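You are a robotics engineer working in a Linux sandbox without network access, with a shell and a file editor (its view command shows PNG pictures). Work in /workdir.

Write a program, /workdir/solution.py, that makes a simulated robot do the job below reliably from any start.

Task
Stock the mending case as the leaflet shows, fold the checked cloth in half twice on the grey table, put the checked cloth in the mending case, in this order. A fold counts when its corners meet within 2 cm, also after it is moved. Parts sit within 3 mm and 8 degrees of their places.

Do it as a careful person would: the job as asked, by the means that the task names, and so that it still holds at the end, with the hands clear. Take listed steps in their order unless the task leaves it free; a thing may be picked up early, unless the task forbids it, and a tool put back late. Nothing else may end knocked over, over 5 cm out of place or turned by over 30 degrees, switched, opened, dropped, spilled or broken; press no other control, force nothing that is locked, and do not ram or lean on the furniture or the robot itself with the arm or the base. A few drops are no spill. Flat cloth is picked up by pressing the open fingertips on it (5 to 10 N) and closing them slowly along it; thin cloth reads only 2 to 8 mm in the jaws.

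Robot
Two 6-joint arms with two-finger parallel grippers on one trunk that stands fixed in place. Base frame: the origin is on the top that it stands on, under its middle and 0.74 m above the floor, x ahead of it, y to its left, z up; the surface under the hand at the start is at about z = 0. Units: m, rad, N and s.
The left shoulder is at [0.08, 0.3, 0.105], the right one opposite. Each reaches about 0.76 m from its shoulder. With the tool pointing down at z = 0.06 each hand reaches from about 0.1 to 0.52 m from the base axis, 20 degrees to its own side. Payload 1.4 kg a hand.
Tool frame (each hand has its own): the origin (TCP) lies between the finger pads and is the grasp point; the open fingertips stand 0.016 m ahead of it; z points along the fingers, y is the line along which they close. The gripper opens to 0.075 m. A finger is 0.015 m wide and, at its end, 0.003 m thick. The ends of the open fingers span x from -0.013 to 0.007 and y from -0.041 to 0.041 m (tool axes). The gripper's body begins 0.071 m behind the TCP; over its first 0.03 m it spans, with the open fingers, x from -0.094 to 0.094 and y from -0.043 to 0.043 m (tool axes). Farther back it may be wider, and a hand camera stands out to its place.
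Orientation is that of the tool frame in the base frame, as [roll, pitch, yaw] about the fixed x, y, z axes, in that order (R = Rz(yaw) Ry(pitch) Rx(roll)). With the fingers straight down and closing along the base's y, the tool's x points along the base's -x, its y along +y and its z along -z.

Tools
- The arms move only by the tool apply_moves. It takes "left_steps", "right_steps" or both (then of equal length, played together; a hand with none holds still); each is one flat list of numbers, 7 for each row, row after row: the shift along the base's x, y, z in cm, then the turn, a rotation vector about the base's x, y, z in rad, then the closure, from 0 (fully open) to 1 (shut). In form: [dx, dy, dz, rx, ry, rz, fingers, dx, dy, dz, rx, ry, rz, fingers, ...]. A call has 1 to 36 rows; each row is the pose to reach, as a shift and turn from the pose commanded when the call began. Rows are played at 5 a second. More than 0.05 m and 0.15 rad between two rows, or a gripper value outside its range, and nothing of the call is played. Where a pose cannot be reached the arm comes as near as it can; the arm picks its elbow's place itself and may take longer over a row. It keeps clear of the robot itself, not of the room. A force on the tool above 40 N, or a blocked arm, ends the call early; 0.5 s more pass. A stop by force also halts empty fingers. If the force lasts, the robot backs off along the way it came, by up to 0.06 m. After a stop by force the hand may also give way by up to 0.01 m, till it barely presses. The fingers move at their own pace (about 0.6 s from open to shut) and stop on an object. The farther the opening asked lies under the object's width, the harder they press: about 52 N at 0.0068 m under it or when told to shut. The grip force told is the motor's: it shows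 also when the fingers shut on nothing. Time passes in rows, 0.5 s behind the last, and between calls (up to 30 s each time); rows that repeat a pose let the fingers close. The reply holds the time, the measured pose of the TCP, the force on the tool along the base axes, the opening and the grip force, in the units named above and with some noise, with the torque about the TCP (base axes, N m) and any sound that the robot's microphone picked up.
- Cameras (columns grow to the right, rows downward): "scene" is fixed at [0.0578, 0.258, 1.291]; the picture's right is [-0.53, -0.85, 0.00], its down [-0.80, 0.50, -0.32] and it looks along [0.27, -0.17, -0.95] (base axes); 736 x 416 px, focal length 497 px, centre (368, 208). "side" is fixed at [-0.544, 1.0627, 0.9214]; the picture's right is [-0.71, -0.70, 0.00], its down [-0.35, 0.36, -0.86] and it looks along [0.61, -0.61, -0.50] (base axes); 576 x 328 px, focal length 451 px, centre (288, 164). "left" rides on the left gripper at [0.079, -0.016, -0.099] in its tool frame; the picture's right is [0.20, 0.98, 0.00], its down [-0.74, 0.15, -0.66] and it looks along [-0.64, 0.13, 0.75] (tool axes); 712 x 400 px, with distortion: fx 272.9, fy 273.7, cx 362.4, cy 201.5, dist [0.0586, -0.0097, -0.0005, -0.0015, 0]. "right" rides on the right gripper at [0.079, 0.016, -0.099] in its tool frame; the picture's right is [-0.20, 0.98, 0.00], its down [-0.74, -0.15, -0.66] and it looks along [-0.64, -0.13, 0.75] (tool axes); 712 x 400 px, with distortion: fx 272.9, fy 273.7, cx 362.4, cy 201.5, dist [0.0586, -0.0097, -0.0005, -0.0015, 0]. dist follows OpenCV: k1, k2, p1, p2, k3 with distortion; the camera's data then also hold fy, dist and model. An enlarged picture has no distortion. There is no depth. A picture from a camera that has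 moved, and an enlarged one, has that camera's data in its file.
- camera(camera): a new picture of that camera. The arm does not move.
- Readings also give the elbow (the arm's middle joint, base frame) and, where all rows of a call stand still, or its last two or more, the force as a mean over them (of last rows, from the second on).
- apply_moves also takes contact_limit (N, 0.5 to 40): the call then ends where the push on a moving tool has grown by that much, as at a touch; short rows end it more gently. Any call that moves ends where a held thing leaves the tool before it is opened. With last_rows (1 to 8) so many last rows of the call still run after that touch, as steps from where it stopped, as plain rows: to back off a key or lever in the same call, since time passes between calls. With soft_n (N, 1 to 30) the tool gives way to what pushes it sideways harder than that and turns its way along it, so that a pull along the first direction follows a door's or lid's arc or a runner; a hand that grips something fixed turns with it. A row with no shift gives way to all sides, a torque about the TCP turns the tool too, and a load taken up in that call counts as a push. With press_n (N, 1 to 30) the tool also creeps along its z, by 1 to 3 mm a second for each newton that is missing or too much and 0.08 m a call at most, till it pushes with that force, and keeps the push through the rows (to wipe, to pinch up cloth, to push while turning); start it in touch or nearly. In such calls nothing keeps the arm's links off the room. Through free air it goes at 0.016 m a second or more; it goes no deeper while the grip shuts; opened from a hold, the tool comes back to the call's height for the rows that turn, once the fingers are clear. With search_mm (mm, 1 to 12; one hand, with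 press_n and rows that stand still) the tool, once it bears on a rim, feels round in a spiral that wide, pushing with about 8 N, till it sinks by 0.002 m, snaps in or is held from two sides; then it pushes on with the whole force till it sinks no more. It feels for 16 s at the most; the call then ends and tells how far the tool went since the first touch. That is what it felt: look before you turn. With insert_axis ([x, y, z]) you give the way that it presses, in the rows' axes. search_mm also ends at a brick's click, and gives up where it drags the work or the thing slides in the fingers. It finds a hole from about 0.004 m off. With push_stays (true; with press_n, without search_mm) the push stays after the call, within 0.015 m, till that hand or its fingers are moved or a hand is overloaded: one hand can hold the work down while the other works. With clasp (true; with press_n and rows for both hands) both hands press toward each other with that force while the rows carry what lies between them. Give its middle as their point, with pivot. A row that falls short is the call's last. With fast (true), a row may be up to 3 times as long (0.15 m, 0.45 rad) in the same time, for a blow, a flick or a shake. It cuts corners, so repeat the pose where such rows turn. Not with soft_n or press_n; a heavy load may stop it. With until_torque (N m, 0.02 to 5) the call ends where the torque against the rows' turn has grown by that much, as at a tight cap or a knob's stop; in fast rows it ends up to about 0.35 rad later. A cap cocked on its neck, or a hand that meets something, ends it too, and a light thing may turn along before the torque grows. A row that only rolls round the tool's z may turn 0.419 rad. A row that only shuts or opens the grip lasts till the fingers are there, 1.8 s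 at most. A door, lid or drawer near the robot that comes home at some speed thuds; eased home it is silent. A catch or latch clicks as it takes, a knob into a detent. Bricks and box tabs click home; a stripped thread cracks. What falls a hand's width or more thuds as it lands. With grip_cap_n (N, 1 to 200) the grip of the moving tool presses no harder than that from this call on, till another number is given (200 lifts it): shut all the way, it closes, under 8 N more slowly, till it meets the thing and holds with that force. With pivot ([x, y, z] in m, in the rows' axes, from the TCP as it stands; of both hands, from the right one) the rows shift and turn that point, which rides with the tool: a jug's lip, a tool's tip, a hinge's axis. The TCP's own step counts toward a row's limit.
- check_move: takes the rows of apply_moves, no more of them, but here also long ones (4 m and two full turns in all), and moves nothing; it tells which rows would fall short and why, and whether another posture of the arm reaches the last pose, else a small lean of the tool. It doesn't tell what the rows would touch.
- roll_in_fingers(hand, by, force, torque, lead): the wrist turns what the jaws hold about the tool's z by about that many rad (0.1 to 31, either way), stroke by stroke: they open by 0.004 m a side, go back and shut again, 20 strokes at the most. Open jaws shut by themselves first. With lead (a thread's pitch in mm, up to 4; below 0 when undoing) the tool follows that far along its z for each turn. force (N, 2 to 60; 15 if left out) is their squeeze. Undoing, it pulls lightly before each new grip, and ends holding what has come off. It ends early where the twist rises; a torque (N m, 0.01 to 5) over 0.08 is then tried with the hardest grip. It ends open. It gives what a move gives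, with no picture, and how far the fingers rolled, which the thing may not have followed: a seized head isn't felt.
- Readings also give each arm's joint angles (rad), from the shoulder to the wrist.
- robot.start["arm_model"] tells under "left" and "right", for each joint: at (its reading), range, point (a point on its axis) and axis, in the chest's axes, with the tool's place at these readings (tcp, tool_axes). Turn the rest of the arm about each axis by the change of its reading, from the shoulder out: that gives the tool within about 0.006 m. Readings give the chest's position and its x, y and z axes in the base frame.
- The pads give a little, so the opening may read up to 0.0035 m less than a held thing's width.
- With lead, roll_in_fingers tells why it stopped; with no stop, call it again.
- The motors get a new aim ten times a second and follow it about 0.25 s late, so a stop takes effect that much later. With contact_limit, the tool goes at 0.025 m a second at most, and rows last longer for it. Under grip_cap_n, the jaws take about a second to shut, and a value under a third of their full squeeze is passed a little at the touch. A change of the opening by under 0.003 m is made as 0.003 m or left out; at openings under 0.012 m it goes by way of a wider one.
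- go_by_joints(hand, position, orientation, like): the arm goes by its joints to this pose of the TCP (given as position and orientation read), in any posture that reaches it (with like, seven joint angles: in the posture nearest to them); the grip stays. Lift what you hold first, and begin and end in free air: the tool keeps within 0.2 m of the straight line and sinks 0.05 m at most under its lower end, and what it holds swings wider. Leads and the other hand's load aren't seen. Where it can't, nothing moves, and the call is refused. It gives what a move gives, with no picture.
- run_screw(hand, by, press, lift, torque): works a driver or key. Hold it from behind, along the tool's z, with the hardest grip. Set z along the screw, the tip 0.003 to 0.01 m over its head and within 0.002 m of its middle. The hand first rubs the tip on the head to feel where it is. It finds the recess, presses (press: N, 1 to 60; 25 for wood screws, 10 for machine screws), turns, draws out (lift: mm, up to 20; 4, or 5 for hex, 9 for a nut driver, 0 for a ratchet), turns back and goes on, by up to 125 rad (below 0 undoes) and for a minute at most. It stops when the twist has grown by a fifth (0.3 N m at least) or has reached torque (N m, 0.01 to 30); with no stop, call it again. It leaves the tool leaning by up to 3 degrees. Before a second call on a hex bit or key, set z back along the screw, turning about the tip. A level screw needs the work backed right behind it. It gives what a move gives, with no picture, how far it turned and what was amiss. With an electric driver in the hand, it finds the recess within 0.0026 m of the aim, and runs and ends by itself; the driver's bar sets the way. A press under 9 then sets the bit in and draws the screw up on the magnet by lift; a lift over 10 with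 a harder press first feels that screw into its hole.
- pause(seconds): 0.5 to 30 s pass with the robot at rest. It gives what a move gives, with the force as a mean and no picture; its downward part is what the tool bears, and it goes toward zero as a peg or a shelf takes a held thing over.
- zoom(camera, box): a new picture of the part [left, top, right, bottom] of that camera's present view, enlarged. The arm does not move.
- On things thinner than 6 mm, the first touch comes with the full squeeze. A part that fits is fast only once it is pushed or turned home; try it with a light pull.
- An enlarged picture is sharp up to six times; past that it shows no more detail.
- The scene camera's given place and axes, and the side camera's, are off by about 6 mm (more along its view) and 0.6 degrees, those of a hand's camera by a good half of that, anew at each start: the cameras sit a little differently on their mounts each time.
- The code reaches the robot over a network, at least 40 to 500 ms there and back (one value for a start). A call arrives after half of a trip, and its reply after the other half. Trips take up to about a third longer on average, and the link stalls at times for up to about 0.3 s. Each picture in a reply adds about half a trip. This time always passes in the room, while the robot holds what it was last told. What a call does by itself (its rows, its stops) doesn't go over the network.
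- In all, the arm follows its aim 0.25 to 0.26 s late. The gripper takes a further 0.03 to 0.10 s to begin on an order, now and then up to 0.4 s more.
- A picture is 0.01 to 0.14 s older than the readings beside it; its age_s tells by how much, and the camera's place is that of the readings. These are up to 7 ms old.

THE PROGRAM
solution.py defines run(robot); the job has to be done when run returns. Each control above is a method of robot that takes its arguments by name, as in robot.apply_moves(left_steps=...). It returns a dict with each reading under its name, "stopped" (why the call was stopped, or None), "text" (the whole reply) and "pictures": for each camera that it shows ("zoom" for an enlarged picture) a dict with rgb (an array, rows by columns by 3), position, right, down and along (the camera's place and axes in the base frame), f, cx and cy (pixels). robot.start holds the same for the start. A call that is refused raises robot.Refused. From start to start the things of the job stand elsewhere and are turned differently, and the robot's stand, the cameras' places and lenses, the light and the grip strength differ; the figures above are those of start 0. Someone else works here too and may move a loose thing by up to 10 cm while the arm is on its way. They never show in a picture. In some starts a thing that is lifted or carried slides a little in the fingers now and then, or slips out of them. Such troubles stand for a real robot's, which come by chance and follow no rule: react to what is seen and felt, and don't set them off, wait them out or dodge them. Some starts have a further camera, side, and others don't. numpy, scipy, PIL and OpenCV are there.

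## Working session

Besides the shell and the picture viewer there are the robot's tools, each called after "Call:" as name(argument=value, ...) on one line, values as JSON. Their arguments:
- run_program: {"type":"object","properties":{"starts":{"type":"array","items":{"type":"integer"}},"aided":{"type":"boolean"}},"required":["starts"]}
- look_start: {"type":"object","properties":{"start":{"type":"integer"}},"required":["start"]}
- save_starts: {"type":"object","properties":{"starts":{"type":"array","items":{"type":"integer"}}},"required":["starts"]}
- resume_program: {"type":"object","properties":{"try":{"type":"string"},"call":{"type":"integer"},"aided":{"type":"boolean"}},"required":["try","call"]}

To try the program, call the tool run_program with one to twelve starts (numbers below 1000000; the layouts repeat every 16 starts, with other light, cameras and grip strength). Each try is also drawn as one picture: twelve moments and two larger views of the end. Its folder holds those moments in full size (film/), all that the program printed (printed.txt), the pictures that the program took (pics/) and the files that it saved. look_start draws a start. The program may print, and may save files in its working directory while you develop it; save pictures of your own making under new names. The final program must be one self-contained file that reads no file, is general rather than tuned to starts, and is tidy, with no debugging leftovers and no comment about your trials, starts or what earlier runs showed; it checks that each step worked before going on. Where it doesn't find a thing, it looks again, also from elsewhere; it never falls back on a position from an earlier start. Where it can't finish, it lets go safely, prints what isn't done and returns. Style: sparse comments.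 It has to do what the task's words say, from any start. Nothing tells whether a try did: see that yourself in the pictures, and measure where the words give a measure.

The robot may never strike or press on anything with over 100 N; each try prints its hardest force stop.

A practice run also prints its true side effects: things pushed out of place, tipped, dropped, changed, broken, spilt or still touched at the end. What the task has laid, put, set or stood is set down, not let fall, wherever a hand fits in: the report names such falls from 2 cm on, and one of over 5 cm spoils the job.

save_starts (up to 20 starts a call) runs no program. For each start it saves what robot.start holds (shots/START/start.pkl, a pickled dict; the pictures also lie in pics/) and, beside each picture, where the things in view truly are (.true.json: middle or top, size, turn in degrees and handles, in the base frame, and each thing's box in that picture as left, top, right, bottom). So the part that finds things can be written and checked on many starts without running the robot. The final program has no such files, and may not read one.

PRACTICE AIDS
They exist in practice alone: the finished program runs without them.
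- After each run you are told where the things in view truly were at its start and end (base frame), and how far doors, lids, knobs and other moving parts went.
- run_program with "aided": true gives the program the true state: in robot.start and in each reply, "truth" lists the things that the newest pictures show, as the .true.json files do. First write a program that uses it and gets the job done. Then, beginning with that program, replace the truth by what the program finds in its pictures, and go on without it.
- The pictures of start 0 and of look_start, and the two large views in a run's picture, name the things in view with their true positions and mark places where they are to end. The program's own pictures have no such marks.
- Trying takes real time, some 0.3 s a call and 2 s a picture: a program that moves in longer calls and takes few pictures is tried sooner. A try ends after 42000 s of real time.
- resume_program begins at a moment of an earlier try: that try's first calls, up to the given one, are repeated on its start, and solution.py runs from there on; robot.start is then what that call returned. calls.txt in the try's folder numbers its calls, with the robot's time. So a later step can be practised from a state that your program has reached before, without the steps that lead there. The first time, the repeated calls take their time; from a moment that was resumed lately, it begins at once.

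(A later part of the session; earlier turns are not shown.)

```bash
cd /workdir
cat > f6.py <<'E'
import sys,os,re,numpy as np
vec=lambda ws:np.array([[float(x) for x in w.split(',')] for w in ws if w!='|'])
f=lambda v:','.join('%d'%x for x in v)
for r in sorted(os.listdir('runs')):
    if not re.match(sys.argv[1],r): continue
    N={}
    for l in open(f'runs/{r}/log.txt'):
        w=l.split()[2:]
        if w[:1]==['now']:
            if w[1]=='pressed': N={}
            k=w[1]
            while k in N: k+="'"
            N[k]=vec(w[2:])
        if w[:1]==['cloth'] and '@' in l: break
    if "open''" not in N: continue
    print(r[:3],r[9:],*[f"{k[:2]} {f(N[k][0]-N[k][5])}/{f(N[k][3]-N[k][5])}" for k in('pressed','shut','down')],'|',*[f"{f((N[k][0]-N[k][1:3].mean(0)))}/{f((N[k][3]-N[k][1:3].mean(0)))}" for k in('down','wide','open',"open'","open''")])
E
python3 f6.py '14[12]'
```

```text
141 0 pr 16,-25,-1/6,-24,1 sh 3,-6,12/5,-12,25 do -2,-5,10/-6,-10,23 | 21,23,23/17,18,36 29,21,29/3,9,29 13,17,24/-6,1,16 -1,2,7/-7,-1,6 0,0,5/-6,-1,4
141 13 pr 15,-25,-2/2,-26,0 sh 3,-13,12/5,-19,23 do -3,-11,11/-7,-16,21 | 20,20,23/16,15,33 18,-2,16/5,5,27 18,-2,15/-1,5,21 17,-6,5/-4,0,6 13,-14,2/-5,0,5
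141 2 pr 13,-27,-3/1,-27,-1 sh 1,-12,10/3,-21,22 do -6,-12,8/-9,-21,20 | 22,24,23/19,15,35 10,14,22/6,4,25 6,12,14/-3,2,9 0,6,6/-4,1,5 0,4,6/-4,1,5
141 29 pr 13,-26,-2/0,-32,1 sh 6,-25,4/14,-28,-3 do 3,-25,4/4,-26,-10 | 20,13,18/21,12,4 6,13,37/18,8,26 -11,12,21/5,11,19 -21,7,15/-6,5,23 -29,6,9/-6,3,21
141 45 pr 16,-26,0/2,-27,2 sh 7,-24,7/6,-24,20 do 1,-24,6/-6,-19,22 | 26,2,19/19,7,35 21,-2,27/9,-2,25 15,-1,24/2,-6,11 1,-2,6/2,-7,7 -2,-3,6/5,-7,7
141 61 pr 16,-24,-1/2,-22,1 sh 4,-19,9/4,-11,25 do -1,-19,8/-7,-10,22 | 40,9,23/34,18,37 32,7,27/15,13,33 22,8,24/2,8,14 4,10,9/0,4,10 4,6,9/0,3,10
141 9 pr 16,-23,-1/3,-25,0 sh 3,-19,12/2,-21,22 do -3,-20,12/-9,-20,20 | 31,5,25/25,5,33 27,-2,21/14,1,28 16,-3,16/2,-4,13 -1,-1,9/2,-5,9 -6,1,7/3,-7,7
142 32 pr 18,-22,-1/5,-23,1 sh 4,-6,13/5,-8,23 do -1,-4,10/-4,-4,20 | 30,25,25/27,25,35 19,-1,20/11,14,33 13,-1,12/-7,11,7 7,-3,5/-9,7,6 7,-7,4/-9,8,6
142 33 pr 20,-24,-1/7,-27,0 sh 4,-16,15/4,-21,23 do -3,-16,14/-7,-20,20 | 17,15,26/13,11,32 16,10,28/3,6,29 11,11,26/-4,-1,11 -6,6,10/-5,-2,9 -11,7,10/-5,-3,8
142 34 pr 14,-26,-2/2,-30,-1 sh 14,-21,5/6,-25,20 do 11,-18,8/-3,-25,19 | 38,15,20/24,8,31 28,16,34/4,6,28 11,13,23/-5,2,10 -26,14,16/-5,0,10 -24,14,17/-4,-1,9
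142 35 pr 14,-28,-2/2,-31,-1 sh 4,-15,6/10,-30,15 do -2,-13,6/-8,-28,15 | 21,20,14/15,5,23 24,7,11/14,0,21 23,7,9/11,1,16 24,5,10/11,0,12 0,14,5/12,0,12
142 36 pr 14,-27,-3/-1,-30,-2 sh 14,-26,-3/11,-27,9 do 8,-18,13/0,-30,11 | 46,8,26/38,-4,24 25,7,30/20,1,26 13,7,22/9,1,17 0,3,13/8,0,11 0,1,11/8,-1,9
142 37 pr 16,-22,-1/4,-23,1 sh 3,-5,13/4,-13,25 do -4,-3,11/-8,-9,22 | 26,24,23/22,18,34 16,22,20/8,10,31 8,14,7/-4,2,9 3,5,6/-4,0,5 3,2,6/-4,0,4
142 38 pr 18,-24,0/7,-24,2 sh 7,-23,2/5,-21,7 do 13,-14,7/0,-19,7 | 33,14,18/20,9,18 37,10,23/12,8,24 24,7,21/4,7,22 -1,10,22/-4,2,13 0,10,23/-2,0,10
142 39 pr 15,-26,-1/2,-30,0 sh 11,-23,7/13,-23,16 do 5,-24,6/1,-23,19 | 28,7,21/24,8,34 15,2,22/9,3,27 8,1,14/0,0,15 -4,0,9/-1,-2,9 -5,0,9/-2,-2,9
142 40 pr 18,-25,1/4,-28,2 sh 7,-24,0/6,-11,5 do 9,-21,-1/3,-9,4 | 29,14,11/23,26,16 23,20,26/15,18,23 13,19,21/8,15,15 -14,18,9/8,13,12 -4,12,9/8,6,13
142 41 pr 17,-25,-1/7,-27,1 sh 5,-14,11/8,-23,21 do -1,-11,10/-4,-20,20 | 19,17,20/16,8,30 24,-1,11/1,3,28 15,0,9/-10,1,8 2,-2,9/-10,0,6 -1,-5,8/-10,0,5
142 42 pr 16,-24,-1/3,-19,3 sh 2,-23,1/2,-11,5 do 3,-21,-3/-1,-10,3 | 34,9,12/30,20,18 47,7,19/17,23,21 22,2,23/7,15,14 7,2,13/3,12,11 3,-1,11/0,5,11
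142 43 pr 17,-27,-2/2,-27,0 sh 7,-22,7/6,-19,22 do 2,-22,6/-6,-17,21 | 24,7,20/16,12,35 23,3,28/7,6,29 19,2,26/0,-1,9 1,-3,9/0,-2,7 2,-5,8/1,-4,5
```

```bash
cd /workdir && sed -n '/^def line/,/^$/p' src/1_geometry.py && cp src/7_cloth.py old/7_cloth_v8.py && cat > e.py <<'E'
from ed import *
f='5_robot.py'
between(f,"        rows = {}\n        lead = max(","        for some in np.array_split",'''        ways = {arm: np.array([arm.goal, *tools]) for arm, (tools, _) in plans.items()}
        splits = 1 + np.max([strides(way, .045, .14) for way in ways.values()], 0).astype(int)
        rows, count = {}, splits.sum()
        for arm, (_, openings) in plans.items():
            tools = [tool for ends in zip(ways[arm], ways[arm][1:], splits) for tool in line(*ends[:2], 1, PI, ends[2])]
            if np.isnan(backward(arm.root, np.array(tools))).any():
                raise Trouble(f'the {arm.side} arm is too short')
            dev_room(arm, tools)  #D
            rows[arm] = arm.aim_for(tools), np.repeat(np.broadcast_to(arm.opening if openings is None else openings, len(splits)), splits)
''')
sub(f,'''def paced(way, step=.035, turn=.12):
    """Rows along closely spaced poses, slow at both ends."""
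    strides = np.maximum(norm(np.diff(place(way), axis=0)) / step, norm(rotvec(way[1:] @ inverse(way[:-1]))) / turn)
    gone = np.r_[0, np.cumsum(strides + 1e-9)]''','''def strides(way, step, turn):
    """How many such steps or turns lie between each pose and the next."""
    return np.maximum(norm(np.diff(place(way), axis=0)) / step, norm(rotvec(way[1:] @ inverse(way[:-1]))) / turn)


def paced(way):
    """Rows along closely spaced poses, slow at both ends."""
    gone = np.r_[0, np.cumsum(strides(way, .035, .12) + 1e-9)]''')
f='7_cloth.py'
sub(f,"T = dict()  #D","T = dict(roll=1, first=.042, fan=(.78,), half=.164)  #D")
sub(f,'''    def see_corners(self, arms, toward, reach=.03):
        """The raised''','''    def tool(self, arm, onward, height, tilt=0., opening=0.):
        return super().tool(arm, onward, height, tilt * (T['roll'] if arm is self.rig.right and tilt > 0 else 1), opening)

    def see_corners(self, arms, toward, reach=.03):
        """The raised''')
sub(f,"self.HALF * self.onward","T['half'] * self.onward")
between(f,"        gaps = np.array([.008, .016, .026, .036, .036])","\n\nTOW_PATH",'''        gaps = np.array([.008, .014, .02, .02])
        self.rig.play({arm: ([self.tool(arm, onward + gap / 2, .01, self.TILT, -gap) for gap in gaps], gaps) for arm in self.arms})
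        dev_now(self.rig, 'wide')  #D
        self.go((onward + .022, .02, self.TILT, -.02), (onward + .035, .05, .2, -.02), step=.006)
        dev_now(self.rig, 'open'); dev_step(self)  #D
        left, right = self.arms
        self.insets = {left: .022, right: T['first']}
        self.stroke(onward - .02, 1, .066)
        dev_step(self)  #D
        self.leave()
        self.see_corners([right], -1)
        self.arms, self.insets[right], self.splays[right], along = [right], 0, .2, self.onward
        for angle in T['fan']:
            self.onward = rot(angle * Z) @ along
            self.stroke(-.058, 1, .072)
''')
sub(f,"return Sheet(pose(np.mean([*self.corners.values()], 0) + CLOTH / 4 * X)","return Sheet(pose(self.corners[self.rig.right] + CLOTH / 4 * (X + Y))")
E
python3 e.py; ls rigs; cat > x/c19.py <<'E'

def run(robot):
  try:
    n,rig=ready(robot); T.update(now=1,room=1); T.update(VAR.get(n,{})); dev('VAR',VAR.get(n)); virtual_parts(rig); f=Folder(rig)
    f.persist(f.fold_twice)
  except Exception as e: dev('CRASH',repr(e),[(x.name,x.lineno) for x in traceback.extract_tb(e.__traceback__)])
E
echo 'VAR={n:dict(roll=2.4) for n in range(300)}' > x/var.py; python3 bx.py x/var.py x/c19.py && python3 -u mock.py 0 13 2 9 2>&1 | grep -v "slide\|take_up" | cut -c1-150
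```

```text
def line(start, end, step=.02, turn=.1, rows=1):
    """Poses on the straight way from start (left out) to end."""
    change = np.r_[place(end) - place(start), rotvec(end @ inverse(start))]
    rows = int(np.ceil(max(norm(change[:3]) / step, norm(change[3:]) / turn, rows)))
    return [nudged(start, change * (i + 1) / rows) for i in range(rows)]

0.pkl
109.pkl
125.pkl
13.pkl
141.pkl
157.pkl
173.pkl
189.pkl
2.pkl
29.pkl
45.pkl
6.pkl
61.pkl
77.pkl
9.pkl
93.pkl
2502 lines
numpy/linalg/_linalg.py:2431: RuntimeWarning: invalid v
  r = _umath_linalg.det(a, signature=signature)
== 0
35 69s  TIGHT r ['fold', 'make', 'go', 'carry'] 4 [ 0.49 -0.02  0.03] own 209 range 0.43
89 205s  TIGHT r ['fold', 'make', 'go', 'carry'] 12 [ 0.28 -0.02  0.07] own 138 range 1.07
91 210s  TIGHT r ['settle', 'settle', 'quiver', 'follow'] 2 [ 0.27 -0.02  0.06] own 122 range 1.04
93 216s  TIGHT r ['settle', 'settle', 'quiver', 'follow'] 2 [ 0.26 -0.02  0.06] own 118 range 1.03
95 222s  TIGHT r ['settle', 'settle', 'quiver', 'follow'] 1 [ 0.26 -0.03  0.06] own 112 range 1.02
97 229s  TIGHT r ['settle', 'settle', 'quiver', 'follow'] -5 [ 0.26 -0.02  0.05] own 112 range 1.02
98 232s  TIGHT r ['fold_twice', 'fold', 'make', 'stroke_open'] -1 [ 0.25 -0.02  0.05] own 112 range 1.02
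99 233s  TIGHT r ['make', 'stroke_open', 'go', 'carry'] 5 [ 0.25 -0.02  0.06] own 101 range 1.0
107 255s  CRASH LinAlgError('SVD did not converge') [('run', 2501), ('persist', 2349), ('fold_twice', 2261), ('fold', 2253), ('make', 2094), ('stroke_
== 13
5 3s  TIGHT r ['go_to_any', 'gets_to', 'travel', 'follow'] -29 [ 0.15 -0.72  0.29] own 153 range 0.22
== 2
== 9
66 145s  TIGHT l ['go_to_any', 'gets_to', 'travel', 'follow'] 98 [0.55 0.12 0.2 ] own 94 range 0.02
```

```bash
cd /workdir && wc -l src/*.py
```

```text
   199 src/1_geometry.py
   295 src/2_vision.py
   137 src/3_room.py
   248 src/4_parts.py
   467 src/5_robot.py
   415 src/6_stock.py
   593 src/7_cloth.py
    22 src/8_run.py
   103 src/dev_hooks.py
  2479 total
```

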